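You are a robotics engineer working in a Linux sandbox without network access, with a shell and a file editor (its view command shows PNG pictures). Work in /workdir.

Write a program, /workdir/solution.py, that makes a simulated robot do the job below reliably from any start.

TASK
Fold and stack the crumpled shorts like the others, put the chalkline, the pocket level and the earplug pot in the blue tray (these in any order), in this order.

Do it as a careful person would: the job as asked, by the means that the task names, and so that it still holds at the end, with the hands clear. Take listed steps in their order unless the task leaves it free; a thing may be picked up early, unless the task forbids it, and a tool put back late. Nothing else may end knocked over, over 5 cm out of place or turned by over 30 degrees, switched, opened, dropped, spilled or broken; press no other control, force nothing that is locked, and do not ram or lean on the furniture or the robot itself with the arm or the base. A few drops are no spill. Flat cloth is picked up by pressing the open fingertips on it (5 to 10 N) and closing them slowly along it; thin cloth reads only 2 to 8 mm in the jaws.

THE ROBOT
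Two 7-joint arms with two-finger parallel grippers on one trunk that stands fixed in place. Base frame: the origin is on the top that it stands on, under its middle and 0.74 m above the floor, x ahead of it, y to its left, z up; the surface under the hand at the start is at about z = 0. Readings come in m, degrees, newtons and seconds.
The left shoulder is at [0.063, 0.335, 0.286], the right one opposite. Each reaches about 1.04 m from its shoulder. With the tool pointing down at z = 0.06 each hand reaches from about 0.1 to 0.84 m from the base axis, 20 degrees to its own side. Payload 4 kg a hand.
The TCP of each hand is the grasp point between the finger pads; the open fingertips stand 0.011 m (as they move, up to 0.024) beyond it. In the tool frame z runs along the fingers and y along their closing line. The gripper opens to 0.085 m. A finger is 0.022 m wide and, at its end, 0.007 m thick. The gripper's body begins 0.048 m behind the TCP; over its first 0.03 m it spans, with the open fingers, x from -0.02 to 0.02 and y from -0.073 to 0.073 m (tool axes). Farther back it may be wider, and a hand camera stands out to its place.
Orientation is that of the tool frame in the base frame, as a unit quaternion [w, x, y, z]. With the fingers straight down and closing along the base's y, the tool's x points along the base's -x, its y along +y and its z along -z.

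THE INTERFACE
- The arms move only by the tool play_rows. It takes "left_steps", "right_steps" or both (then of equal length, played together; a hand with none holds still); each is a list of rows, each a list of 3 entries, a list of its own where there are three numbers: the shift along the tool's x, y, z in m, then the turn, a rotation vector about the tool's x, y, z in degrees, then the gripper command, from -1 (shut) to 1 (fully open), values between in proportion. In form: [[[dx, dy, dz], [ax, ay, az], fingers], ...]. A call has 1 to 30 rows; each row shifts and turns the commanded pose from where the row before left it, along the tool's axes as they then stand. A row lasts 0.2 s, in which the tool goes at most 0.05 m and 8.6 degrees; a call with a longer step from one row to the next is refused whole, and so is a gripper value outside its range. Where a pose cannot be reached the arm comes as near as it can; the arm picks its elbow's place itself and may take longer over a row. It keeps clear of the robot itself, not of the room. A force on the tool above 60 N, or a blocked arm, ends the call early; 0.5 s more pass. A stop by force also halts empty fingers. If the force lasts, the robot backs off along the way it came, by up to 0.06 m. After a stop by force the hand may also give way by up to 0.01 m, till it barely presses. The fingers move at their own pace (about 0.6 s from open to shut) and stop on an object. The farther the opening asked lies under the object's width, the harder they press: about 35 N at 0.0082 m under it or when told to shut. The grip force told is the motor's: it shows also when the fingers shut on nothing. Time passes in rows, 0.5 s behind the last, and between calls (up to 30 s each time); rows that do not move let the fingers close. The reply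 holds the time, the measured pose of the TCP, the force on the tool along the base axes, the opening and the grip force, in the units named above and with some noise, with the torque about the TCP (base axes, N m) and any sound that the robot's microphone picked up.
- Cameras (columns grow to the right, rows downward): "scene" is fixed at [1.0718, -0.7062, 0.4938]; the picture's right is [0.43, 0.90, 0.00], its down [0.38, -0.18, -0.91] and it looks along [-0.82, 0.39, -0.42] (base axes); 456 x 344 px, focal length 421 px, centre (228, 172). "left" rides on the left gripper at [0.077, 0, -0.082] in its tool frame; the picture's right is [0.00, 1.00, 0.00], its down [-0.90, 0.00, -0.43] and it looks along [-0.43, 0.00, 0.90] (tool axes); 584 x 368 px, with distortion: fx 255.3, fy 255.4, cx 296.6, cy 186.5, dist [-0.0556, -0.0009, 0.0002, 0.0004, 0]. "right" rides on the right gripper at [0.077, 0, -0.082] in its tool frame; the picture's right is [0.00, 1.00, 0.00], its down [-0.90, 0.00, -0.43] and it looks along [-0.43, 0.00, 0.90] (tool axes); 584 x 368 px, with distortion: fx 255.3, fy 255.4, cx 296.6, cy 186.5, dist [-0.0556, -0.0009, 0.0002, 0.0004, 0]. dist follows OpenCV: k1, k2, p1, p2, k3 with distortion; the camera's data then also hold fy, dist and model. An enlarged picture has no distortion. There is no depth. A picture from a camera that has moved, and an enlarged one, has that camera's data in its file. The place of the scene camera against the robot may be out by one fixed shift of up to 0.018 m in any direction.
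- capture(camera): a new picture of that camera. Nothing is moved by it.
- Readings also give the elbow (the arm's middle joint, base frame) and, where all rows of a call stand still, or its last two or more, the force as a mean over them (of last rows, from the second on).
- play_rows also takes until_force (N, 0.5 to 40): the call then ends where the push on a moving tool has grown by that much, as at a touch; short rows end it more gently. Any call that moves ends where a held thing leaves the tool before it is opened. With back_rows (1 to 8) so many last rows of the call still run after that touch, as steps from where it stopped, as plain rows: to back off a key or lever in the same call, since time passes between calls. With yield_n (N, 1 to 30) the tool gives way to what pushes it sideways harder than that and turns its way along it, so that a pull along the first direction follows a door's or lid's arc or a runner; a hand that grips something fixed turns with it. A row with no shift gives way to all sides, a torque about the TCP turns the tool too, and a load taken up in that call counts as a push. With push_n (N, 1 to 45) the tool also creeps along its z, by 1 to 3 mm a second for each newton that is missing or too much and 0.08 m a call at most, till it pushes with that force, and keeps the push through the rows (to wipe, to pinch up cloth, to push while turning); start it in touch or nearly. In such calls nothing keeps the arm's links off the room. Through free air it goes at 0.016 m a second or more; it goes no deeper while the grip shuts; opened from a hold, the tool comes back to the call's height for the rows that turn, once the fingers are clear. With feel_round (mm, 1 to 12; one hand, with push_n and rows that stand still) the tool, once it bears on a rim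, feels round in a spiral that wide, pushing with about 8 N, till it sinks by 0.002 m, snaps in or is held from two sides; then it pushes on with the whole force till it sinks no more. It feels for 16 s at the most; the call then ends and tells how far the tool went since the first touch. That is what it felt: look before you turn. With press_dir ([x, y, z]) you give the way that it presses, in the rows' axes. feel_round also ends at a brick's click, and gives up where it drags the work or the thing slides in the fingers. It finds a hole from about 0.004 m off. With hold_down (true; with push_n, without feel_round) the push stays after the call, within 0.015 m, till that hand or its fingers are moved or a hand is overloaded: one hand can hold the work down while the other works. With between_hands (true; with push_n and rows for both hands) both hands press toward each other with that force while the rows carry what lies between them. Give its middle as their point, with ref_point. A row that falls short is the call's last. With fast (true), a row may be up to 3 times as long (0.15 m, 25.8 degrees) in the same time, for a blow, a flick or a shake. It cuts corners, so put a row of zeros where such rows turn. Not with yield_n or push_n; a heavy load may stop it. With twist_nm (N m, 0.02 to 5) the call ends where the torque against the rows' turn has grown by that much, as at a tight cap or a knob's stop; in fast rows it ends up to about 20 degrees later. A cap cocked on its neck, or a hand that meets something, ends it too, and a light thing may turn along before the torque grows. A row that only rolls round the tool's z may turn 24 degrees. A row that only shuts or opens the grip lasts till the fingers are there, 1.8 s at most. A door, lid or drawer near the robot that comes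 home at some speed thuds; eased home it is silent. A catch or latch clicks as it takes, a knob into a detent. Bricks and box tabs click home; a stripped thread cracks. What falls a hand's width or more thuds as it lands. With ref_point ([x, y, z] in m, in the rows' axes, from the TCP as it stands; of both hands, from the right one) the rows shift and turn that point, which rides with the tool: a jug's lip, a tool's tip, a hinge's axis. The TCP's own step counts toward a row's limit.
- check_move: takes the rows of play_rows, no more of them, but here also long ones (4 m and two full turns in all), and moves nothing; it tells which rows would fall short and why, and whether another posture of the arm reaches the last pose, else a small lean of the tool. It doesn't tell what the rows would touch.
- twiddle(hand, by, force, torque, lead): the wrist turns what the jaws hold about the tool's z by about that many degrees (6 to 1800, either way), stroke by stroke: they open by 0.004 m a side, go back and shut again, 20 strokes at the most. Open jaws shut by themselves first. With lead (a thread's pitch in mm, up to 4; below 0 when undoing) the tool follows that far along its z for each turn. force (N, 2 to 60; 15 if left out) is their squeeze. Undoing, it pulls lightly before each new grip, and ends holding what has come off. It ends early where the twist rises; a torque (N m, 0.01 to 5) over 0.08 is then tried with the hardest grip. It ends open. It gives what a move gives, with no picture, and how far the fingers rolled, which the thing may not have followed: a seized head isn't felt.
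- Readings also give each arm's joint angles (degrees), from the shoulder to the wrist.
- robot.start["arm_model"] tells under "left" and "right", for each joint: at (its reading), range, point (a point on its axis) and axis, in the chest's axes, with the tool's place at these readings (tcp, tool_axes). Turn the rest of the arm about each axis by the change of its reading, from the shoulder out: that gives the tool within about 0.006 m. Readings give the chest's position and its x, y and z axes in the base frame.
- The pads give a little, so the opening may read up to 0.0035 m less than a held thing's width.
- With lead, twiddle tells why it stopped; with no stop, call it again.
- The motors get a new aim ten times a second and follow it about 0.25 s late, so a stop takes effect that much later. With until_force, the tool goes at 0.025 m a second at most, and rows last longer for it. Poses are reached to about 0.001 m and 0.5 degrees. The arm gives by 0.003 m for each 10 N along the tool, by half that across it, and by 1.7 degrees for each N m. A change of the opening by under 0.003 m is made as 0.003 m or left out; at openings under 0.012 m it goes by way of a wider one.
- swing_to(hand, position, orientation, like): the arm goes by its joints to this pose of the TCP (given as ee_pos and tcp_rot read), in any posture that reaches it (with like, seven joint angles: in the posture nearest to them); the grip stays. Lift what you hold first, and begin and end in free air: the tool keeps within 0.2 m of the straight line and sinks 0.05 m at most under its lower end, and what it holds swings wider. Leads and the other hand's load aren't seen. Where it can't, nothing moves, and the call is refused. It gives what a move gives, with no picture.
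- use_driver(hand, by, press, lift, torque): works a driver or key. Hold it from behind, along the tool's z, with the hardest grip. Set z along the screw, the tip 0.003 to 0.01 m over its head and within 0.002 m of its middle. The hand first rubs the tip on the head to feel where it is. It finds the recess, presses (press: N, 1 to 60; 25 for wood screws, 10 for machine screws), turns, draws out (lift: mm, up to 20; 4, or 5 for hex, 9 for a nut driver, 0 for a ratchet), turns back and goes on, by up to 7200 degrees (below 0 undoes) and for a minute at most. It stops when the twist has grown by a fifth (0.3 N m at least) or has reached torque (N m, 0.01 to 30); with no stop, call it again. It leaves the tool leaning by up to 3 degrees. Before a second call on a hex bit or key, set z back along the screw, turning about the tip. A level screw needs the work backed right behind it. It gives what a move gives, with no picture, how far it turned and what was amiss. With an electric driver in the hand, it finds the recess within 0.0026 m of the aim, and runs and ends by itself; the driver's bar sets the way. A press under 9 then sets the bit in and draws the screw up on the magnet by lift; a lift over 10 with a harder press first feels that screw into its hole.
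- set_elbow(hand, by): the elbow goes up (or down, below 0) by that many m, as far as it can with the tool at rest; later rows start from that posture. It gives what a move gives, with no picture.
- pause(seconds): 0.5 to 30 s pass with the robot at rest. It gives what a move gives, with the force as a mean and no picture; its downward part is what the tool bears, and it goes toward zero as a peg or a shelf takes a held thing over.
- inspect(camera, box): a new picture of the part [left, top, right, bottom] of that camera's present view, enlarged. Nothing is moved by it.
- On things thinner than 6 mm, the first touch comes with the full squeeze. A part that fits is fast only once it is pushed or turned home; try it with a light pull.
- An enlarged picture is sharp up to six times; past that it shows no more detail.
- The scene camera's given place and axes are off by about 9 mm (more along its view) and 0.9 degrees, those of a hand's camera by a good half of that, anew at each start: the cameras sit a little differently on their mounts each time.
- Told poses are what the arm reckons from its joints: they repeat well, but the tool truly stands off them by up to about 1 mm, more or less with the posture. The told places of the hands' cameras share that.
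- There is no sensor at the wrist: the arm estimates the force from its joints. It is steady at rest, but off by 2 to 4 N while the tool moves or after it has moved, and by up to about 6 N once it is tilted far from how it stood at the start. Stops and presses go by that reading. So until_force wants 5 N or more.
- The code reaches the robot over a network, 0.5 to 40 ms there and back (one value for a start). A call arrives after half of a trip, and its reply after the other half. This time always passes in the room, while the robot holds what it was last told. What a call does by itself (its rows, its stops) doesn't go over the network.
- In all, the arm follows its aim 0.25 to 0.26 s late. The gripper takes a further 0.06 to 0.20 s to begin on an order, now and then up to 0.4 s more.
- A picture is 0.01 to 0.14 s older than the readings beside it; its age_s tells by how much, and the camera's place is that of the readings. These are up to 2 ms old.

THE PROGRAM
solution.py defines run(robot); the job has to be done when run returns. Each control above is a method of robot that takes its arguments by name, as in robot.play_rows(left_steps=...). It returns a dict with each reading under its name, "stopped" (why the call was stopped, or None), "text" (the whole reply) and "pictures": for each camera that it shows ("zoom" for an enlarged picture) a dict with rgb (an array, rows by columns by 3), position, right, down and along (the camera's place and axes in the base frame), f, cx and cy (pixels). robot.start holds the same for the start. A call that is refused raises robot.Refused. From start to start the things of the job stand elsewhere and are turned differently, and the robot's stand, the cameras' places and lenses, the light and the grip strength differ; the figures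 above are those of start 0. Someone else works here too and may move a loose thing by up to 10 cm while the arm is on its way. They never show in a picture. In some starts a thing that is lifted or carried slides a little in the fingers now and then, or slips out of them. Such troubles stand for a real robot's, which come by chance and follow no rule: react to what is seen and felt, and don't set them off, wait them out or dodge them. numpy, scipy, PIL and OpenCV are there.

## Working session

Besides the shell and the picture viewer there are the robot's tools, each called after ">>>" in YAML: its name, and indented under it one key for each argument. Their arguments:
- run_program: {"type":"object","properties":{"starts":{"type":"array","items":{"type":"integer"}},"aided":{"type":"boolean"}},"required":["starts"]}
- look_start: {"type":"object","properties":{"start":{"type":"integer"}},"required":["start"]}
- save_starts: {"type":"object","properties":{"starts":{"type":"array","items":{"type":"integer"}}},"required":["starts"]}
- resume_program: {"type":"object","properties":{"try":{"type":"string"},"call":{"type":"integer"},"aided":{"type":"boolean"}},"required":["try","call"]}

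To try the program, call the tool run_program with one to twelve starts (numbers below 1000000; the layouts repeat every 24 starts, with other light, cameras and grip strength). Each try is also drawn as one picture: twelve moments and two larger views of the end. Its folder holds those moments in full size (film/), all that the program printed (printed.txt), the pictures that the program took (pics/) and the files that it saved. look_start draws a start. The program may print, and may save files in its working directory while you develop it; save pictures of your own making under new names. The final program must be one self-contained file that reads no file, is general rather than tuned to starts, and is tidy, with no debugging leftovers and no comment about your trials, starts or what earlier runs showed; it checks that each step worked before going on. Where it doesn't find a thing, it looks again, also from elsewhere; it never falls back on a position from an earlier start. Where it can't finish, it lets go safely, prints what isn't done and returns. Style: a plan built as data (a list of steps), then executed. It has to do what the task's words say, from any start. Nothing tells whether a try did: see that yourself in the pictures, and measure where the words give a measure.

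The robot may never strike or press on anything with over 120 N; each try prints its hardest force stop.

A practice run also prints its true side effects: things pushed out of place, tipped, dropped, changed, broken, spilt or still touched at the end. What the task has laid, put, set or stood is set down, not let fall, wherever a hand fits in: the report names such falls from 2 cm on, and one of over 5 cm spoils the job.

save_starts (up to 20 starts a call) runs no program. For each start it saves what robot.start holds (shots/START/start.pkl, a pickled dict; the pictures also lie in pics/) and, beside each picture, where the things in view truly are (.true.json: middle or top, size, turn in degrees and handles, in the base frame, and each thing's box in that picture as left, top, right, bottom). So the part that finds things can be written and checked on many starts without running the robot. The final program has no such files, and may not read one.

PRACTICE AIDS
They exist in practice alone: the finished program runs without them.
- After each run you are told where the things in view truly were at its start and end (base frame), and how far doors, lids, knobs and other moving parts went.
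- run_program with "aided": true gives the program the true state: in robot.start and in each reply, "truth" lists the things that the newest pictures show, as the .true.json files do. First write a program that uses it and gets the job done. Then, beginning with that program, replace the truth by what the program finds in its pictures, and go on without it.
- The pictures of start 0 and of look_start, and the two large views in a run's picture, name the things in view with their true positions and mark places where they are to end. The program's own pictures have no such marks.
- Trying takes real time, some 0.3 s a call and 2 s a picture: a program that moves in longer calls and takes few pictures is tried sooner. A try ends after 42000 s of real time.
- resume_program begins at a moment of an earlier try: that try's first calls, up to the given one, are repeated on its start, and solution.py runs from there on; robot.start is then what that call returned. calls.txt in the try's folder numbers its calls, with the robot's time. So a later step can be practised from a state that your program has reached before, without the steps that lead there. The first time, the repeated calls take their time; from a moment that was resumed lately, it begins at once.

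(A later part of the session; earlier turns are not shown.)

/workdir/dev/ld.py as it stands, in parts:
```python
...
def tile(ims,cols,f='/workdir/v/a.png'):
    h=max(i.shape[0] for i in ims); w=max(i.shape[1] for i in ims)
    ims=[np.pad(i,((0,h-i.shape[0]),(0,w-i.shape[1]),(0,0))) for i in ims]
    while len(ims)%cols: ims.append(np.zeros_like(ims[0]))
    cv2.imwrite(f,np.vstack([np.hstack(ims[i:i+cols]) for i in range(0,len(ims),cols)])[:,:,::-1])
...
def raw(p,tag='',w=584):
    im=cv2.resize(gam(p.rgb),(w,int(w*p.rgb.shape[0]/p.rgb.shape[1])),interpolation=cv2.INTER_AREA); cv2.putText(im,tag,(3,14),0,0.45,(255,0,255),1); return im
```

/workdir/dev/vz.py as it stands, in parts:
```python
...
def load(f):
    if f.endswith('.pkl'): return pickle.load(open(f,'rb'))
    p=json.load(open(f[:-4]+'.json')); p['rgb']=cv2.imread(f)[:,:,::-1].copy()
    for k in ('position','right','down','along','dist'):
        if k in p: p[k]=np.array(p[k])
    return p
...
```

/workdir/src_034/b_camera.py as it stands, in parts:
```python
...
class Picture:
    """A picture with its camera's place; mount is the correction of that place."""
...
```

>>> run_program:
  starts: [72,73,74,75,76,77,78,79,80,81,82,83]
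  aided: false

```text
start 72: the program ran to its end; ended at 416 s after 176 calls; force stops 0; side effects: none; picture: runs/034_start72/film.png
truly, at the start (base frame, m): green work shorts middle [0.526, -0.709, 0.033], its own corners (two of the hem, then the upper outer ends) [[0.578, -0.705, 0.001], [0.543, -0.591, 0.001], [0.435, -0.606, 0.003], [0.447, -0.757, 0.003]], the middle of its top edge [0.49, -0.638, 0.001], 18% lying open; chalkline middle [0.224, -0.023, 0.023], turned -97.0 degrees; pocket level middle [0.129, -0.033, 0.019], turned 173.0 degrees; earplug pot middle [0.106, 0.038, 0.025], turned 72.0 degrees; folded green shorts middle [0.494, 0.143, 0.024], turned 91.0 degrees; folded green shorts middle [0.513, 0.158, 0.008], turned 89.0 degrees
truly, at the end (base frame, m): green work shorts middle [0.504, 0.12, 0.042], its own corners (two of the hem, then the upper outer ends) [[0.436, 0.295, 0.042], [0.452, 0.274, 0.033], [0.364, 0.171, 0.063], [0.365, 0.184, 0.049]], the middle of its top edge [0.357, 0.009, 0.038], 30% lying open; chalkline middle [0.188, 0.214, 0.027], turned -89.0 degrees; blue tray top [0.23, 0.195, 0.013], turned 0.0 degrees; pocket level middle [0.269, 0.226, 0.023], turned -180.0 degrees; earplug pot middle [0.26, 0.169, 0.033], turned 112.0 degrees

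start 73: the program ran to its end; ended at 412 s after 176 calls; force stops 0; side effects: none; picture: runs/034_start73/film.png
truly, at the start (base frame, m): green work shorts middle [0.576, -0.66, 0.033], its own corners (two of the hem, then the upper outer ends) [[0.624, -0.682, 0.001], [0.649, -0.566, 0.001], [0.548, -0.526, 0.003], [0.484, -0.663, 0.003]], the middle of its top edge [0.58, -0.58, 0.001], 18% lying open; chalkline middle [0.165, 0.099, 0.023], turned 167.0 degrees; blue tray top [0.269, 0.237, 0.013], turned 1.0 degrees; pocket level middle [0.277, 0.002, 0.019], turned 71.0 degrees; earplug pot middle [0.201, -0.003, 0.029], turned -107.0 degrees; folded green shorts middle [0.544, 0.193, 0.024], turned 91.0 degrees; folded green shorts middle [0.563, 0.208, 0.008], turned 89.0 degrees
truly, at the end (base frame, m): green work shorts middle [0.565, 0.158, 0.042], its own corners (two of the hem, then the upper outer ends) [[0.49, 0.329, 0.039], [0.49, 0.303, 0.033], [0.43, 0.197, 0.049], [0.422, 0.203, 0.048]], the middle of its top edge [0.436, 0.034, 0.043], 30% lying open; chalkline middle [0.228, 0.26, 0.027], turned 90.0 degrees; blue tray top [0.269, 0.237, 0.013], turned 1.0 degrees; pocket level middle [0.322, 0.252, 0.023], turned 90.0 degrees; earplug pot middle [0.279, 0.207, 0.033], turned -107.0 degrees; blue tray middle [0.269, 0.237, 0.029], turned 1.0 degrees

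start 74: the program ran to its end; ended at 407 s after 176 calls; force stops 0; side effects: none; picture: runs/034_start74/film.png
truly, at the start (base frame, m): green work shorts middle [0.557, -0.561, 0.033], its own corners (two of the hem, then the upper outer ends) [[0.609, -0.552, 0.001], [0.564, -0.442, 0.001], [0.458, -0.466, 0.003], [0.482, -0.615, 0.003]], the middle of its top edge [0.515, -0.493, 0.001], 18% lying open; chalkline middle [0.211, 0.199, 0.023], turned 2.0 degrees; blue tray top [0.265, 0.331, 0.013], turned -4.0 degrees; pocket level middle [0.254, 0.082, 0.019], turned 32.0 degrees; earplug pot middle [0.163, 0.108, 0.029], turned 93.0 degrees; folded green shorts middle [0.544, 0.294, 0.024], turned 91.0 degrees; folded green shorts middle [0.563, 0.308, 0.008], turned 89.0 degrees
truly, at the end (base frame, m): green work shorts middle [0.55, 0.274, 0.043], its own corners (two of the hem, then the upper outer ends) [[0.481, 0.446, 0.044], [0.505, 0.434, 0.033], [0.414, 0.309, 0.065], [0.409, 0.323, 0.047]], the middle of its top edge [0.403, 0.159, 0.033], 30% lying open; chalkline middle [0.224, 0.329, 0.027], turned 87.0 degrees; blue tray top [0.265, 0.331, 0.013], turned -4.0 degrees; pocket level middle [0.3, 0.297, 0.023], turned -4.0 degrees; earplug pot middle [0.302, 0.358, 0.033], turned 90.0 degrees; blue tray middle [0.265, 0.331, 0.029], turned -4.0 degrees; folded green shorts middle [0.544, 0.294, 0.024], turned 91.0 degrees; folded green shorts middle [0.563, 0.308, 0.008], turned 89.0 degrees

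start 75: the program ran to its end; ended at 380 s after 172 calls; force stops 0; side effects: none; picture: runs/034_start75/film.png
truly, at the start (base frame, m): green work shorts middle [0.568, -0.731, 0.033], its own corners (two of the hem, then the upper outer ends) [[0.62, -0.728, 0.001], [0.589, -0.613, 0.001], [0.481, -0.624, 0.003], [0.487, -0.776, 0.003]], the middle of its top edge [0.534, -0.658, 0.001], 18% lying open; chalkline middle [0.169, 0.01, 0.023], turned 25.0 degrees; blue tray top [0.272, 0.138, 0.013], turned -1.0 degrees; pocket level middle [0.216, -0.11, 0.019], turned 117.0 degrees; earplug pot middle [0.336, -0.033, 0.029], turned -1.0 degrees; folded green shorts middle [0.544, 0.1, 0.024], turned 90.0 degrees; folded green shorts middle [0.564, 0.113, 0.008], turned 87.0 degrees; pocket job board middle [0.27, 0.053, 0.005], turned -1.0 degrees; blue tray middle [0.272, 0.138, 0.029], turned -1.0 degrees
truly, at the end (base frame, m): green work shorts middle [0.553, 0.076, 0.042], its own corners (two of the hem, then the upper outer ends) [[0.486, 0.248, 0.045], [0.504, 0.22, 0.033], [0.411, 0.111, 0.051], [0.406, 0.136, 0.047]], the middle of its top edge [0.409, -0.036, 0.037], 30% lying open; chalkline middle [0.313, 0.118, 0.027], turned 90.0 degrees; blue tray top [0.272, 0.138, 0.013], turned -1.0 degrees; pocket level middle [0.249, 0.169, 0.023], turned -180.0 degrees; earplug pot middle [0.234, 0.113, 0.033], turned -2.0 degrees

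start 76: the program ran to its end; ended at 422 s after 176 calls; force stops 0; side effects: none; picture: runs/034_start76/film.png
truly, at the start (base frame, m): green work shorts middle [0.566, -0.799, 0.033], its own corners (two of the hem, then the upper outer ends) [[0.618, -0.787, 0.001], [0.568, -0.68, 0.001], [0.463, -0.708, 0.003], [0.495, -0.857, 0.003]], the middle of its top edge [0.521, -0.733, 0.001], 18% lying open; chalkline middle [0.232, -0.094, 0.023], turned 8.0 degrees; blue tray top [0.272, 0.042, 0.013], turned 2.0 degrees; pocket level middle [0.254, -0.212, 0.019], turned -82.0 degrees; earplug pot middle [0.318, -0.1, 0.029], turned 151.0 degrees; folded green shorts middle [0.544, -0.006, 0.024], turned 91.0 degrees; folded green shorts middle [0.563, 0.008, 0.008], turned 89.0 degrees; blue tray middle [0.272, 0.042, 0.029], turned 2.0 degrees; pocket job board middle [0.274, -0.043, 0.005], turned 2.0 degrees
truly, at the end (base frame, m): green work shorts middle [0.557, -0.032, 0.043], its own corners (two of the hem, then the upper outer ends) [[0.487, 0.144, 0.04], [0.48, 0.122, 0.034], [0.428, 0.017, 0.057], [0.406, -0.002, 0.046]], the middle of its top edge [0.426, -0.153, 0.054], 29% lying open; chalkline middle [0.314, 0.024, 0.027], turned 92.0 degrees; blue tray top [0.272, 0.042, 0.013], turned 2.0 degrees; pocket level middle [0.236, 0.074, 0.023], turned 2.0 degrees; earplug pot middle [0.234, 0.007, 0.033], turned 149.0 degrees

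start 77: the program ran to its end; ended at 423 s after 194 calls; force stops 0; side effects: none; picture: runs/034_start77/film.png
truly, at the start (base frame, m): green work shorts middle [0.576, -0.53, 0.033], its own corners (two of the hem, then the upper outer ends) [[0.628, -0.531, 0.001], [0.606, -0.414, 0.001], [0.497, -0.417, 0.003], [0.492, -0.568, 0.003]], the middle of its top edge [0.548, -0.455, 0.001], 18% lying open; chalkline middle [0.236, 0.243, 0.023], turned -22.0 degrees; blue tray top [0.269, 0.374, 0.013], turned -5.0 degrees; pocket level middle [0.177, 0.138, 0.019], turned -171.0 degrees; earplug pot middle [0.323, 0.199, 0.029], turned -5.0 degrees; folded green shorts middle [0.544, 0.293, 0.024], turned 91.0 degrees; folded green shorts middle [0.563, 0.308, 0.008], turned 89.0 degrees; pocket job board middle [0.262, 0.289, 0.005], turned -5.0 degrees; blue tray middle [0.269, 0.374, 0.029], turned -5.0 degrees
truly, at the end (base frame, m): green work shorts middle [0.556, 0.261, 0.042], its own corners (two of the hem, then the upper outer ends) [[0.475, 0.417, 0.035], [0.496, 0.407, 0.033], [0.411, 0.307, 0.058], [0.404, 0.305, 0.038]], the middle of its top edge [0.414, 0.141, 0.054], 30% lying open; chalkline middle [0.229, 0.386, 0.027], turned -93.0 degrees; blue tray top [0.269, 0.374, 0.013], turned -5.0 degrees; pocket level middle [0.32, 0.364, 0.023], turned -94.0 degrees; earplug pot middle [0.27, 0.345, 0.033], turned -6.0 degrees; blue tray middle [0.269, 0.374, 0.029], turned -5.0 degrees; folded green shorts middle [0.544, 0.293, 0.024], turned 91.0 degrees; folded green shorts middle [0.563, 0.308, 0.008], turned 89.0 degrees; pocket job board middle [0.262, 0.289, 0.005], turned -5.0 degrees

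start 78: the program ran to its end; ended at 392 s after 176 calls; force stops 0; side effects: none; picture: runs/034_start78/film.png
truly, at the start (base frame, m): green work shorts middle [0.561, -0.472, 0.033], its own corners (two of the hem, then the upper outer ends) [[0.613, -0.47, 0.001], [0.583, -0.355, 0.001], [0.474, -0.365, 0.003], [0.48, -0.517, 0.003]], the middle of its top edge [0.528, -0.4, 0.001], 18% lying open; chalkline middle [0.236, 0.21, 0.023], turned 6.0 degrees; blue tray top [0.28, 0.345, 0.013], turned 0.0 degrees; pocket level middle [0.179, 0.133, 0.019], turned -158.0 degrees; earplug pot middle [0.327, 0.192, 0.029], turned 77.0 degrees; folded green shorts middle [0.544, 0.294, 0.024], turned 91.0 degrees; folded green shorts middle [0.563, 0.308, 0.008], turned 89.0 degrees; pocket job board middle [0.28, 0.26, 0.005], turned 0.0 degrees; blue tray middle [0.28, 0.345, 0.029], turned 0.0 degrees
truly, at the end (base frame, m): green work shorts middle [0.555, 0.269, 0.042], its own corners (two of the hem, then the upper outer ends) [[0.479, 0.439, 0.037], [0.498, 0.423, 0.033], [0.411, 0.305, 0.056], [0.419, 0.309, 0.036]], the middle of its top edge [0.406, 0.149, 0.041], 31% lying open; chalkline middle [0.236, 0.328, 0.027], turned 90.0 degrees; blue tray top [0.28, 0.345, 0.013], turned 0.0 degrees; pocket level middle [0.312, 0.315, 0.023], turned -180.0 degrees; earplug pot middle [0.305, 0.367, 0.033], turned 79.0 degrees; blue tray middle [0.28, 0.345, 0.029], turned 0.0 degrees; folded green shorts middle [0.544, 0.294, 0.024], turned 91.0 degrees; folded green shorts middle [0.563, 0.308, 0.008], turned 89.0 degrees; pocket job board middle [0.28, 0.26, 0.005], turned 0.0 degrees

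start 79: the program ran to its end; ended at 385 s after 172 calls; force stops 0; side effects: none; picture: runs/034_start79/film.png
truly, at the start (base frame, m): green work shorts middle [0.499, -0.502, 0.033], its own corners (two of the hem, then the upper outer ends) [[0.549, -0.519, 0.001], [0.563, -0.402, 0.001], [0.459, -0.371, 0.003], [0.407, -0.514, 0.003]], the middle of its top edge [0.495, -0.422, 0.001], 18% lying open; chalkline middle [0.193, 0.239, 0.023], turned -97.0 degrees; blue tray top [0.26, 0.388, 0.013], turned -3.0 degrees; pocket level middle [0.218, 0.136, 0.019], turned -141.0 degrees; earplug pot middle [0.32, 0.215, 0.029], turned -3.0 degrees; folded green shorts middle [0.548, 0.335, 0.024], turned 91.0 degrees; folded green shorts middle [0.567, 0.35, 0.008], turned 88.0 degrees; pocket job board middle [0.256, 0.303, 0.005], turned -3.0 degrees; blue tray middle [0.26, 0.388, 0.029], turned -3.0 degrees
truly, at the end (base frame, m): green work shorts middle [0.564, 0.304, 0.042], its own corners (two of the hem, then the upper outer ends) [[0.485, 0.461, 0.034], [0.512, 0.442, 0.033], [0.417, 0.334, 0.067], [0.415, 0.349, 0.048]], the middle of its top edge [0.424, 0.175, 0.045], 30% lying open; chalkline middle [0.221, 0.388, 0.027], turned -92.0 degrees; blue tray top [0.26, 0.388, 0.013], turned -3.0 degrees; pocket level middle [0.297, 0.355, 0.023], turned 178.0 degrees; earplug pot middle [0.295, 0.413, 0.033], turned -4.0 degrees; blue tray middle [0.26, 0.388, 0.029], turned -3.0 degrees; folded green shorts middle [0.548, 0.335, 0.024], turned 91.0 degrees; folded green shorts middle [0.567, 0.35, 0.008], turned 88.0 degrees; pocket job board middle [0.256, 0.303, 0.005], turned -3.0 degrees

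start 80: the program ran to its end; ended at 461 s after 189 calls; force stops 0; side effects: none; picture: runs/034_start80/film.png
truly, at the start (base frame, m): green work shorts middle [0.561, -0.752, 0.033], its own corners (two of the hem, then the upper outer ends) [[0.61, -0.773, 0.001], [0.633, -0.657, 0.001], [0.531, -0.618, 0.003], [0.469, -0.757, 0.003]], the middle of its top edge [0.563, -0.672, 0.001], 18% lying open; chalkline middle [0.184, -0.01, 0.023], turned -29.0 degrees; blue tray top [0.224, 0.144, 0.013], turned 10.0 degrees; pocket level middle [0.289, -0.098, 0.019], turned 137.0 degrees; earplug pot middle [0.32, -0.011, 0.029], turned 10.0 degrees; folded green shorts middle [0.54, 0.101, 0.024], turned 90.0 degrees; folded green shorts middle [0.559, 0.115, 0.008], turned 88.0 degrees; pocket job board middle [0.239, 0.061, 0.005], turned 10.0 degrees
truly, at the end (base frame, m): green work shorts middle [0.561, 0.073, 0.042], its own corners (two of the hem, then the upper outer ends) [[0.516, 0.232, 0.036], [0.547, 0.209, 0.033], [0.407, 0.129, 0.058], [0.4, 0.143, 0.042]], the middle of its top edge [0.395, -0.033, 0.045], 31% lying open; chalkline middle [0.268, 0.138, 0.027], turned -80.0 degrees; blue tray top [0.224, 0.144, 0.013], turned 10.0 degrees; pocket level middle [0.184, 0.167, 0.023], turned -170.0 degrees; earplug pot middle [0.196, 0.107, 0.033], turned 20.0 degrees

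start 81: the program ran to its end; ended at 393 s after 174 calls; force stops 0; side effects: none; picture: runs/034_start81/film.png
truly, at the start (base frame, m): green work shorts middle [0.497, -0.78, 0.033], its own corners (two of the hem, then the upper outer ends) [[0.547, -0.795, 0.001], [0.556, -0.677, 0.001], [0.45, -0.651, 0.003], [0.406, -0.796, 0.003]], the middle of its top edge [0.489, -0.701, 0.001], 18% lying open; chalkline middle [0.199, -0.014, 0.023], turned 14.0 degrees; blue tray top [0.225, 0.126, 0.013], turned 8.0 degrees; pocket level middle [0.196, -0.097, 0.019], turned 18.0 degrees; earplug pot middle [0.315, -0.033, 0.029], turned 8.0 degrees; pocket job board middle [0.236, 0.042, 0.005], turned 8.0 degrees; folded green shorts middle [0.544, 0.094, 0.024], turned 91.0 degrees; blue tray middle [0.225, 0.126, 0.029], turned 8.0 degrees; folded green shorts middle [0.563, 0.108, 0.008], turned 89.0 degrees
truly, at the end (base frame, m): green work shorts middle [0.56, 0.07, 0.042], its own corners (two of the hem, then the upper outer ends) [[0.488, 0.236, 0.035], [0.503, 0.209, 0.033], [0.414, 0.113, 0.064], [0.413, 0.129, 0.046]], the middle of its top edge [0.416, -0.047, 0.039], 30% lying open; chalkline middle [0.269, 0.111, 0.027], turned 97.0 degrees; blue tray top [0.225, 0.126, 0.013], turned 8.0 degrees; pocket level middle [0.188, 0.151, 0.023], turned 8.0 degrees; earplug pot middle [0.192, 0.088, 0.033], turned 17.0 degrees

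start 82: the program ran to its end; ended at 401 s after 176 calls; force stops 0; side effects: none; picture: runs/034_start82/film.png
truly, at the start (base frame, m): green work shorts middle [0.491, -0.586, 0.033], its own corners (two of the hem, then the upper outer ends) [[0.543, -0.598, 0.001], [0.543, -0.479, 0.001], [0.436, -0.461, 0.003], [0.402, -0.608, 0.003]], the middle of its top edge [0.478, -0.508, 0.001], 18% lying open; chalkline middle [0.219, 0.193, 0.023], turned 9.0 degrees; blue tray top [0.256, 0.33, 0.013], turned 3.0 degrees; pocket level middle [0.214, 0.086, 0.019], turned 64.0 degrees; earplug pot middle [0.333, 0.163, 0.029], turned 3.0 degrees; folded green shorts middle [0.542, 0.288, 0.024], turned 91.0 degrees; folded green shorts middle [0.561, 0.303, 0.008], turned 88.0 degrees; pocket job board middle [0.26, 0.245, 0.005], turned 3.0 degrees
truly, at the end (base frame, m): green work shorts middle [0.558, 0.26, 0.042], its own corners (two of the hem, then the upper outer ends) [[0.473, 0.428, 0.044], [0.489, 0.401, 0.033], [0.423, 0.294, 0.051], [0.413, 0.316, 0.052]], the middle of its top edge [0.422, 0.149, 0.039], 30% lying open; chalkline middle [0.302, 0.31, 0.027], turned 94.0 degrees; blue tray top [0.256, 0.33, 0.013], turned 3.0 degrees; pocket level middle [0.22, 0.299, 0.023], turned 3.0 degrees; earplug pot middle [0.235, 0.355, 0.033], turned 7.0 degrees; blue tray middle [0.256, 0.33, 0.029], turned 3.0 degrees; folded green shorts middle [0.542, 0.288, 0.024], turned 91.0 degrees; folded green shorts middle [0.561, 0.303, 0.008], turned 88.0 degrees

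start 83: the program ran to its end; ended at 482 s after 198 calls; force stops 0; side effects: none; picture: runs/034_start83/film.png
truly, at the start (base frame, m): green work shorts middle [0.581, -0.848, 0.033], its own corners (two of the hem, then the upper outer ends) [[0.63, -0.866, 0.001], [0.647, -0.749, 0.001], [0.543, -0.716, 0.003], [0.489, -0.858, 0.003]], the middle of its top edge [0.579, -0.769, 0.001], 18% lying open; chalkline middle [0.236, -0.09, 0.023], turned 6.0 degrees; blue tray top [0.28, 0.045, 0.013], turned 0.0 degrees; pocket level middle [0.201, -0.208, 0.019], turned 112.0 degrees; earplug pot middle [0.319, -0.12, 0.029], turned -178.0 degrees; folded green shorts middle [0.544, -0.007, 0.024], turned 91.0 degrees; folded green shorts middle [0.563, 0.008, 0.008], turned 89.0 degrees; blue tray middle [0.28, 0.045, 0.029], turned 0.0 degrees; pocket job board middle [0.28, -0.04, 0.005], turned 0.0 degrees
truly, at the end (base frame, m): green work shorts middle [0.551, -0.033, 0.043], its own corners (two of the hem, then the upper outer ends) [[0.481, 0.143, 0.034], [0.495, 0.11, 0.033], [0.413, 0.012, 0.057], [0.404, 0.015, 0.044]], the middle of its top edge [0.414, -0.154, 0.043], 30% lying open; chalkline middle [0.24, 0.025, 0.027], turned 90.0 degrees; blue tray top [0.28, 0.045, 0.013], turned 0.0 degrees; pocket level middle [0.316, 0.073, 0.023], turned 180.0 degrees; earplug pot middle [0.316, 0.015, 0.033], turned -178.0 degrees
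```

```bash
cd /workdir && cat runs/034_start*/printed.txt | head; python3 dev/end.py 034 72 73 74 75 76 77 78 79 80 81 82 83; cat dev/end.py
```

```text
"""end.py RUN starts : last zoom (the stack) of final-build runs -> v/a.png; last tray view -> v/b.png"""
exec(open('dev/ld.py').read())
run=int(sys.argv[1]); ims=[]; trays=[]
def L(f):
    d=json.load(open(f[:-3]+'json')); d['rgb']=cv2.imread(f)[:,:,::-1]; return Picture(d)
for s in map(int,sys.argv[2:]):
    fs=sorted(f for f in glob.glob(f'runs/{run:03d}_start{s}/pics/*.png')); z=[i for i,f in enumerate(fs) if 'zoom' in f][-1]
    p=L(fs[z-1]); c=np.array(T0(s)['pile']['centre'][:2])
    m=Map(p,0.045,c-[0.18,0.2],c+[0.19,0.2],0.001)
    box=c+np.array([[-.137,-.155],[.136,-.155],[.136,.135],[-.137,.135]])
    ims.append(draw(m,p,[box],[],f'{s}',1.0)); trays.append(raw(L(fs[-1]),str(s),390))
tile(ims,4); tile(trays,4,'/workdir/v/b.png')
```

View /workdir/v/a.png

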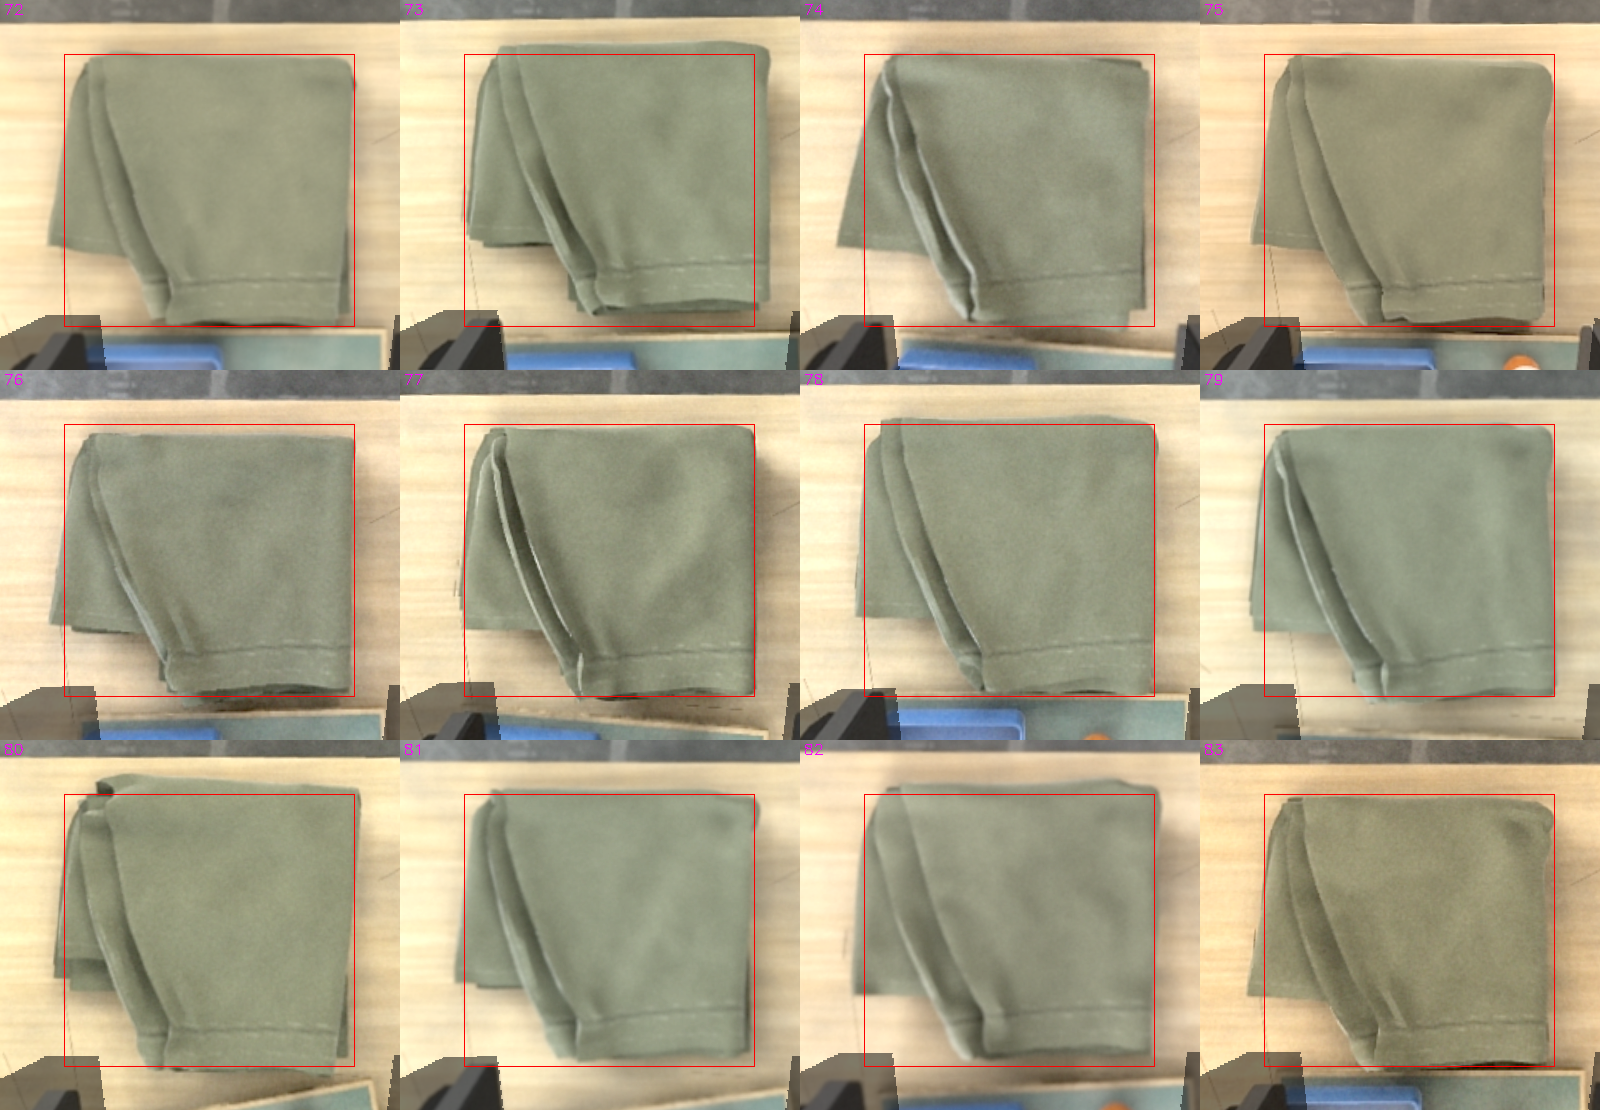

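View /workdir/v/b.png

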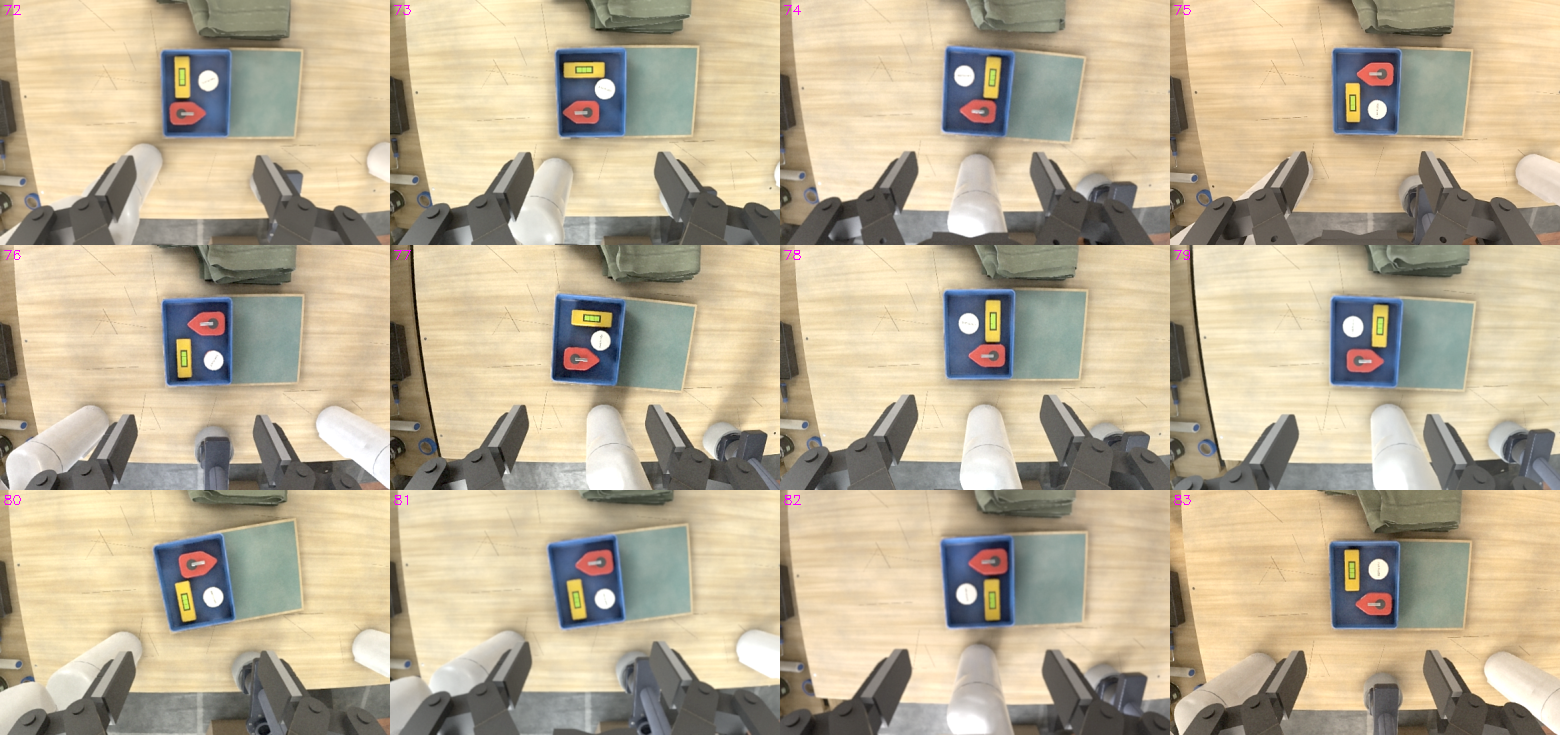

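```bash
cd /workdir && python3 - <<'E'
import re
def names(s):
    out=[]
    for l in open(f'runs/034_start{s}/calls.txt'):
        out.append(l.strip())
    return out
a=names(78)
print(a[:3]); 
import difflib
def key(l):
    return re.sub(r'[\d\.]+','',l)[:60]
for s in (77,80,83):
    b=names(s)
    print('==',s)
    for op,i1,i2,j1,j2 in difflib.SequenceMatcher(None,[key(x) for x in a],[key(x) for x in b],autojunk=False).get_opcodes():
        if op!='equal':
            print(op,i1,i2,j1,j2)
            for l in b[j1:j2]: print('   ',l[:110])
E
cat dev/it.py
```

```text
['1 13.6 s swing_to', '2 13.6 s capture', '3 16.2 s swing_to']
== 77
insert 104 104 104 106
    105 260.5 s capture
    106 265.5 s swing_to
insert 124 124 126 144
    127 303.0 s swing_to
    128 303.0 s capture
    129 310.0 s swing_to
    130 310.0 s capture
    131 313.9 s swing_to
    132 314.8 s play_rows
    133 314.8 s capture
    134 316.1 s play_rows
    135 316.8 s play_rows
    136 319.7 s play_rows
    137 320.4 s play_rows
    138 321.5 s play_rows
    139 322.4 s play_rows
    140 324.5 s play_rows
    141 325.8 s play_rows
    142 327.1 s play_rows
    143 328.6 s play_rows
    144 329.6 s play_rows
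delete 154 155 174 174
delete 171 172 190 190
== 80
insert 93 93 93 104
    94 238.1 s swing_to
    95 242.4 s swing_to
    96 242.4 s capture
    97 246.6 s swing_to
    98 251.2 s swing_to
    99 252.5 s play_rows
    100 253.4 s play_rows
    101 259.9 s play_rows
    102 264.6 s play_rows
    103 267.9 s play_rows
    104 270.2 s play_rows
insert 99 99 110 112
    111 292.1 s swing_to
    112 292.2 s capture
insert 127 127 140 141
    141 361.0 s swing_to
delete 128 129 142 142
== 83
insert 102 102 102 103
    103 274.3 s swing_to
delete 119 122 120 120
delete 125 126 123 123
insert 147 147 144 145
    145 364.7 s capture
delete 150 151 148 148
replace 170 171 167 168
    168 414.7 s play_rows
insert 176 176 173 198
    174 429.9 s swing_to
    175 429.9 s capture
    176 435.9 s swing_to
    177 441.2 s swing_to
    178 442.2 s play_rows
    179 442.2 s capture
    180 443.5 s play_rows
    181 444.2 s play_rows
    182 447.4 s play_rows
    183 448.2 s play_rows
    184 453.9 s play_rows
    185 455.0 s play_rows
    186 457.2 s play_rows
    187 458.8 s play_rows
    188 459.8 s play_rows
    189 463.5 s play_rows
    190 465.0 s play_rows
    191 466.3 s play_rows
    192 467.4 s play_rows
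    193 468.7 s play_rows
    194 475.6 s swing_to
    195 475.6 s capture
    196 476.4 s swing_to
    197 476.4 s capture
    198 482.4 s swing_to
"""it.py RUN starts : errors of the things' places in a final-build run, from above and in the near views"""
exec(open('dev/ld.py').read())
run=int(sys.argv[1])
def L(f,m=np.zeros(6)):
    d=json.load(open(f[:-3]+'json')); d['rgb']=np.ascontiguousarray(cv2.imread(f)[:,:,::-1]); return Picture(d,m)
for s in map(int,sys.argv[2:]):
    fs=sorted(glob.glob(f'runs/{run:03d}_start{s}/pics/*.png'))[3:]
    mount={h:fit_mount([L(f) for f in fs if h in f][:5]) for h in HANDS}
    z=[i for i,f in enumerate(fs) if 'zoom' in f][-1]
    T=T0(s); tr={k:np.array([v for n,v in T.items() if k.name in n][0]['centre'][:2]) for k in KINDS}
    print(s,{h:np.round(m*1000,1) for h,m in mount.items()})
    for f in fs[z+1:]:
        h='left' if 'left' in f else 'right'; p=L(f,mount[h]); out=[]
        if p.eye[2]>0.27:
            for k,it in find_things(p).items():
                if dist(it.centre,tr[k])<0.03: out.append(f'{k.name[:6]} {np.round((it.centre-tr[k])*1000,1)}')
        else:
            k=min(KINDS,key=lambda k:dist(tr[k],(p.eye+p.axes[:,2]*0.18)[:2]))
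            view=Map(p,0.006+0.8*k.height,tr[k]-0.12,tr[k]+0.12,0.0015); it=k.find(view)
            lat=p.axes[:2,0]
            out.append(f'NEAR {k.name[:6]} tool-truth lateral {(p.told[0][:2]-tr[k])@lat*1000:.1f} '+(f'seen-truth lateral {(it.centre-tr[k])@lat*1000:.1f} along {(it.centre-tr[k])@left_of(lat)*1000:.1f}' if it else 'none'))
        if out: print('  ',os.path.basename(f),f'{p.eye[2]:.2f}',' | '.join(out))
```

```bash
cd /workdir && ls runs/034_start77/pics/*.png | tail -22 | xargs -n1 basename | tr '\n' ' '; echo; sed -n 104,146p runs/034_start77/calls.txt | tr '\n' ';'; echo; ls runs/034_start83/pics/*.png | tail -22 | xargs -n1 basename | tr '\n' ' '; echo;  sed -n 140,198p runs/034_start83/calls.txt | tr '\n' ';'; echo; ls runs/034_start80/pics/*.png | tail -28 | xargs -n1 basename | tr '\n' ' '; echo; sed -n 84,116p runs/034_start80/calls.txt | tr '\n' ';'; ls runs/034_start80 runs/034_start80/film; cat dev/ld.py | head -40
```

```text
093_right.png 106_left.png 110_right.png 126_left.png 127_zoom.png 129_left.png 131_left.png 134_left.png 138_right.png 157_left.png 159_left.png 162_left.png 165_left.png 179_left.png 181_left.png 186_right.png 204_left.png 206_left.png 209_left.png 212_left.png 228_left.png 230_left.png 
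104 260.5 s swing_to;105 260.5 s capture;106 265.5 s swing_to;107 271.1 s swing_to;108 272.0 s play_rows;109 272.0 s capture;110 273.4 s play_rows;111 274.1 s play_rows;112 277.2 s play_rows;113 277.9 s play_rows;114 279.0 s play_rows;115 279.9 s play_rows;116 281.5 s play_rows;117 283.8 s play_rows;118 284.8 s play_rows;119 288.5 s play_rows;120 289.6 s play_rows;121 291.1 s play_rows;122 292.3 s play_rows;123 293.4 s play_rows;124 299.4 s swing_to;125 302.2 s swing_to;126 302.2 s capture;127 303.0 s swing_to;128 303.0 s capture;129 310.0 s swing_to;130 310.0 s capture;131 313.9 s swing_to;132 314.8 s play_rows;133 314.8 s capture;134 316.1 s play_rows;135 316.8 s play_rows;136 319.7 s play_rows;137 320.4 s play_rows;138 321.5 s play_rows;139 322.4 s play_rows;140 324.5 s play_rows;141 325.8 s play_rows;142 327.1 s play_rows;143 328.6 s play_rows;144 329.6 s play_rows;145 334.8 s swing_to;146 334.8 s capture;
090_right.png 092_right.png 105_left.png 109_right.png 125_left.png 126_zoom.png 128_left.png 132_right.png 137_left.png 152_left.png 156_right.png 160_left.png 178_left.png 180_left.png 183_right.png 188_left.png 205_left.png 207_left.png 211_right.png 215_left.png 232_left.png 234_left.png 
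140 356.7 s play_rows;141 358.2 s play_rows;142 359.3 s play_rows;143 360.6 s play_rows;144 364.7 s swing_to;145 364.7 s capture;146 366.2 s swing_to;147 366.2 s capture;148 372.2 s swing_to;149 378.6 s swing_to;150 378.6 s capture;151 385.6 s swing_to;152 391.4 s swing_to;153 392.3 s play_rows;154 392.3 s capture;155 393.6 s play_rows;156 394.4 s play_rows;157 397.4 s play_rows;158 398.1 s play_rows;159 400.0 s play_rows;160 400.9 s play_rows;161 402.6 s play_rows;162 405.3 s play_rows;163 406.2 s play_rows;164 409.6 s play_rows;165 410.7 s play_rows;166 412.1 s play_rows;167 413.4 s play_rows;168 414.7 s play_rows;169 417.4 s swing_to;170 417.4 s capture;171 418.5 s swing_to;172 418.6 s capture;173 424.5 s swing_to;174 429.9 s swing_to;175 429.9 s capture;176 435.9 s swing_to;177 441.2 s swing_to;178 442.2 s play_rows;179 442.2 s capture;180 443.5 s play_rows;181 444.2 s play_rows;182 447.4 s play_rows;183 448.2 s play_rows;184 453.9 s play_rows;185 455.0 s play_rows;186 457.2 s play_rows;187 458.8 s play_rows;188 459.8 s play_rows;189 463.5 s play_rows;190 465.0 s play_rows;191 466.3 s play_rows;192 467.4 s play_rows;193 468.7 s play_rows;194 475.6 s swing_to;195 475.6 s capture;196 476.4 s swing_to;197 476.4 s capture;198 482.4 s swing_to;
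042_right.png 045_right.png 048_right.png 061_right.png 062_zoom.png 067_left.png 068_right.png 089_right.png 092_right.png 105_left.png 108_right.png 122_right.png 138_left.png 139_zoom.png 141_left.png 143_left.png 145_left.png 150_right.png 169_left.png 171_left.png 174_right.png 177_right.png 196_left.png 198_left.png 200_left.png 205_right.png 223_left.png 225_left.png 
84 211.3 s swing_to;85 211.3 s capture;86 216.0 s swing_to;87 220.5 s swing_to;88 221.9 s play_rows;89 222.8 s play_rows;90 226.5 s play_rows;91 229.0 s play_rows;92 231.3 s play_rows;93 233.6 s play_rows;94 238.1 s swing_to;95 242.4 s swing_to;96 242.4 s capture;97 246.6 s swing_to;98 251.2 s swing_to;99 252.5 s play_rows;100 253.4 s play_rows;101 259.9 s play_rows;102 264.6 s play_rows;103 267.9 s play_rows;104 270.2 s play_rows;105 272.3 s play_rows;106 274.4 s play_rows;107 282.6 s swing_to;108 289.6 s swing_to;109 289.7 s capture;110 289.7 s inspect;111 292.1 s swing_to;112 292.2 s capture;113 293.8 s swing_to;114 293.8 s capture;115 295.9 s swing_to;116 295.9 s capture;runs/034_start80:
calls.txt
film
film.png
pics
printed.txt
solution.py

runs/034_start80/film:
00_0s.png
01_31s.png
02_68s.png
03_87s.png
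04_118s.png
05_141s.png
06_180s.png
07_216s.png
08_274s.png
09_328s.png
10_407s.png
11_461s.png
import pickle,glob,sys,os
exec(''.join(open(f).read() for f in sorted(glob.glob('/workdir/src/*.py'))))
np.set_printoptions(precision=3,suppress=True,linewidth=200)
M9=pickle.load(open('/workdir/dev/mounts009.pkl','rb'))
def pk(run,s,n,h=None):
    d=pickle.load(open(f'/workdir/runs/{run}_start{s}/{n}.pkl','rb'))
    return Picture(d[0],d[2] if len(d)>2 else M9.get((s,h),np.zeros(6))),d[1]
def tile(ims,cols,f='/workdir/v/a.png'):
    h=max(i.shape[0] for i in ims); w=max(i.shape[1] for i in ims)
    ims=[np.pad(i,((0,h-i.shape[0]),(0,w-i.shape[1]),(0,0))) for i in ims]
    while len(ims)%cols: ims.append(np.zeros_like(ims[0]))
    cv2.imwrite(f,np.vstack([np.hstack(ims[i:i+cols]) for i in range(0,len(ims),cols)])[:,:,::-1])
def draw(m,pic,polys=(),pts=(),tag='',scale=1,gain=None):
    col,row=(a.astype('f4') for a in pic.pixels(np.dstack([m.xy,np.full(m.seen.shape,m.z)])))
    im=cv2.remap(pic.rgb,col,row,cv2.INTER_LINEAR); im=np.clip(255*(im/np.percentile(im,97))**0.7,0,255).astype('u1'); im[~m.seen]//=2
    im=cv2.resize(im[::-1,::-1],None,fx=scale,fy=scale); H,W=m.seen.shape
    px=lambda q:np.round((np.array([W-.5,H-.5])-((np.asarray(q)[...,:2]-m.low)/m.step)[...,::-1])*scale).astype('i4')
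    for i,q in enumerate(polys): cv2.polylines(im,[px(q)],True,[(255,0,0),(0,0,255),(255,255,0),(255,0,255)][i%4],1)
    for q,t in pts: c=tuple(int(x) for x in px(q)); cv2.circle(im,c,2,(255,0,255),-1); cv2.putText(im,str(t),(c[0]+3,c[1]-2),0,0.4,(0,0,200),1)
    cv2.putText(im,tag,(3,14),0,0.5,(255,0,255),1); return im
import json
def T0(s):
    T={}
    for f in glob.glob(f'/workdir/shots/{s%24}/pics/*.true.json'):
        for x in json.load(open(f))['things']:
            k=x['name']
            if k.startswith('folded'): k='pile' if x['centre'][2]>0.016 else 'under'
            T[k]=x
    return T
def P(run,s,pat,i=0):
    """picture i of those matching pat -> Picture, truth, name"""
    f=sorted(glob.glob(f'/workdir/runs/{int(run):03d}_start{s}/p/*{pat}*.pkl'))[i]; p,t,m,n=pickle.load(open(f,'rb')); p['rgb']=cv2.imdecode(p['rgb'],1)
    return Picture(p,m),t,os.path.basename(f)[:-4]
def NP(run,s,pat): return len(glob.glob(f'/workdir/runs/{int(run):03d}_start{s}/p/*{pat}*.pkl'))
def gam(im): return np.clip(255*(im/np.percentile(im,98))**0.7,0,255).astype('u1')
def raw(p,tag='',w=584):
    im=cv2.resize(gam(p.rgb),(w,int(w*p.rgb.shape[0]/p.rgb.shape[1])),interpolation=cv2.INTER_AREA); cv2.putText(im,tag,(3,14),0,0.45,(255,0,255),1); return im
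```

```bash
cd /workdir && cat > dev/seq.py <<'E'
"""seq.py RUN start:pic,pic ... : raw pictures in rows -> v/a.png"""
exec(open('dev/ld.py').read())
run=int(sys.argv[1]); ims=[]
def L(f):
    d=json.load(open(f[:-3]+'json')); d['rgb']=cv2.imread(f)[:,:,::-1]; return Picture(d)
for a in sys.argv[2:]:
    s,ns=a.split(':')
    for n in ns.split(','):
        f=glob.glob(f'runs/{run:03d}_start{s}/pics/{int(n):03d}_*.png')[0]
        ims.append(raw(L(f),f'{s} {os.path.basename(f)}',390))
tile(ims,4)
E
python3 dev/seq.py 034 77:129,138,157,162,165,179,186,204 83:128,137,152,160,178,188,205,215
```

```text
(no output)
```

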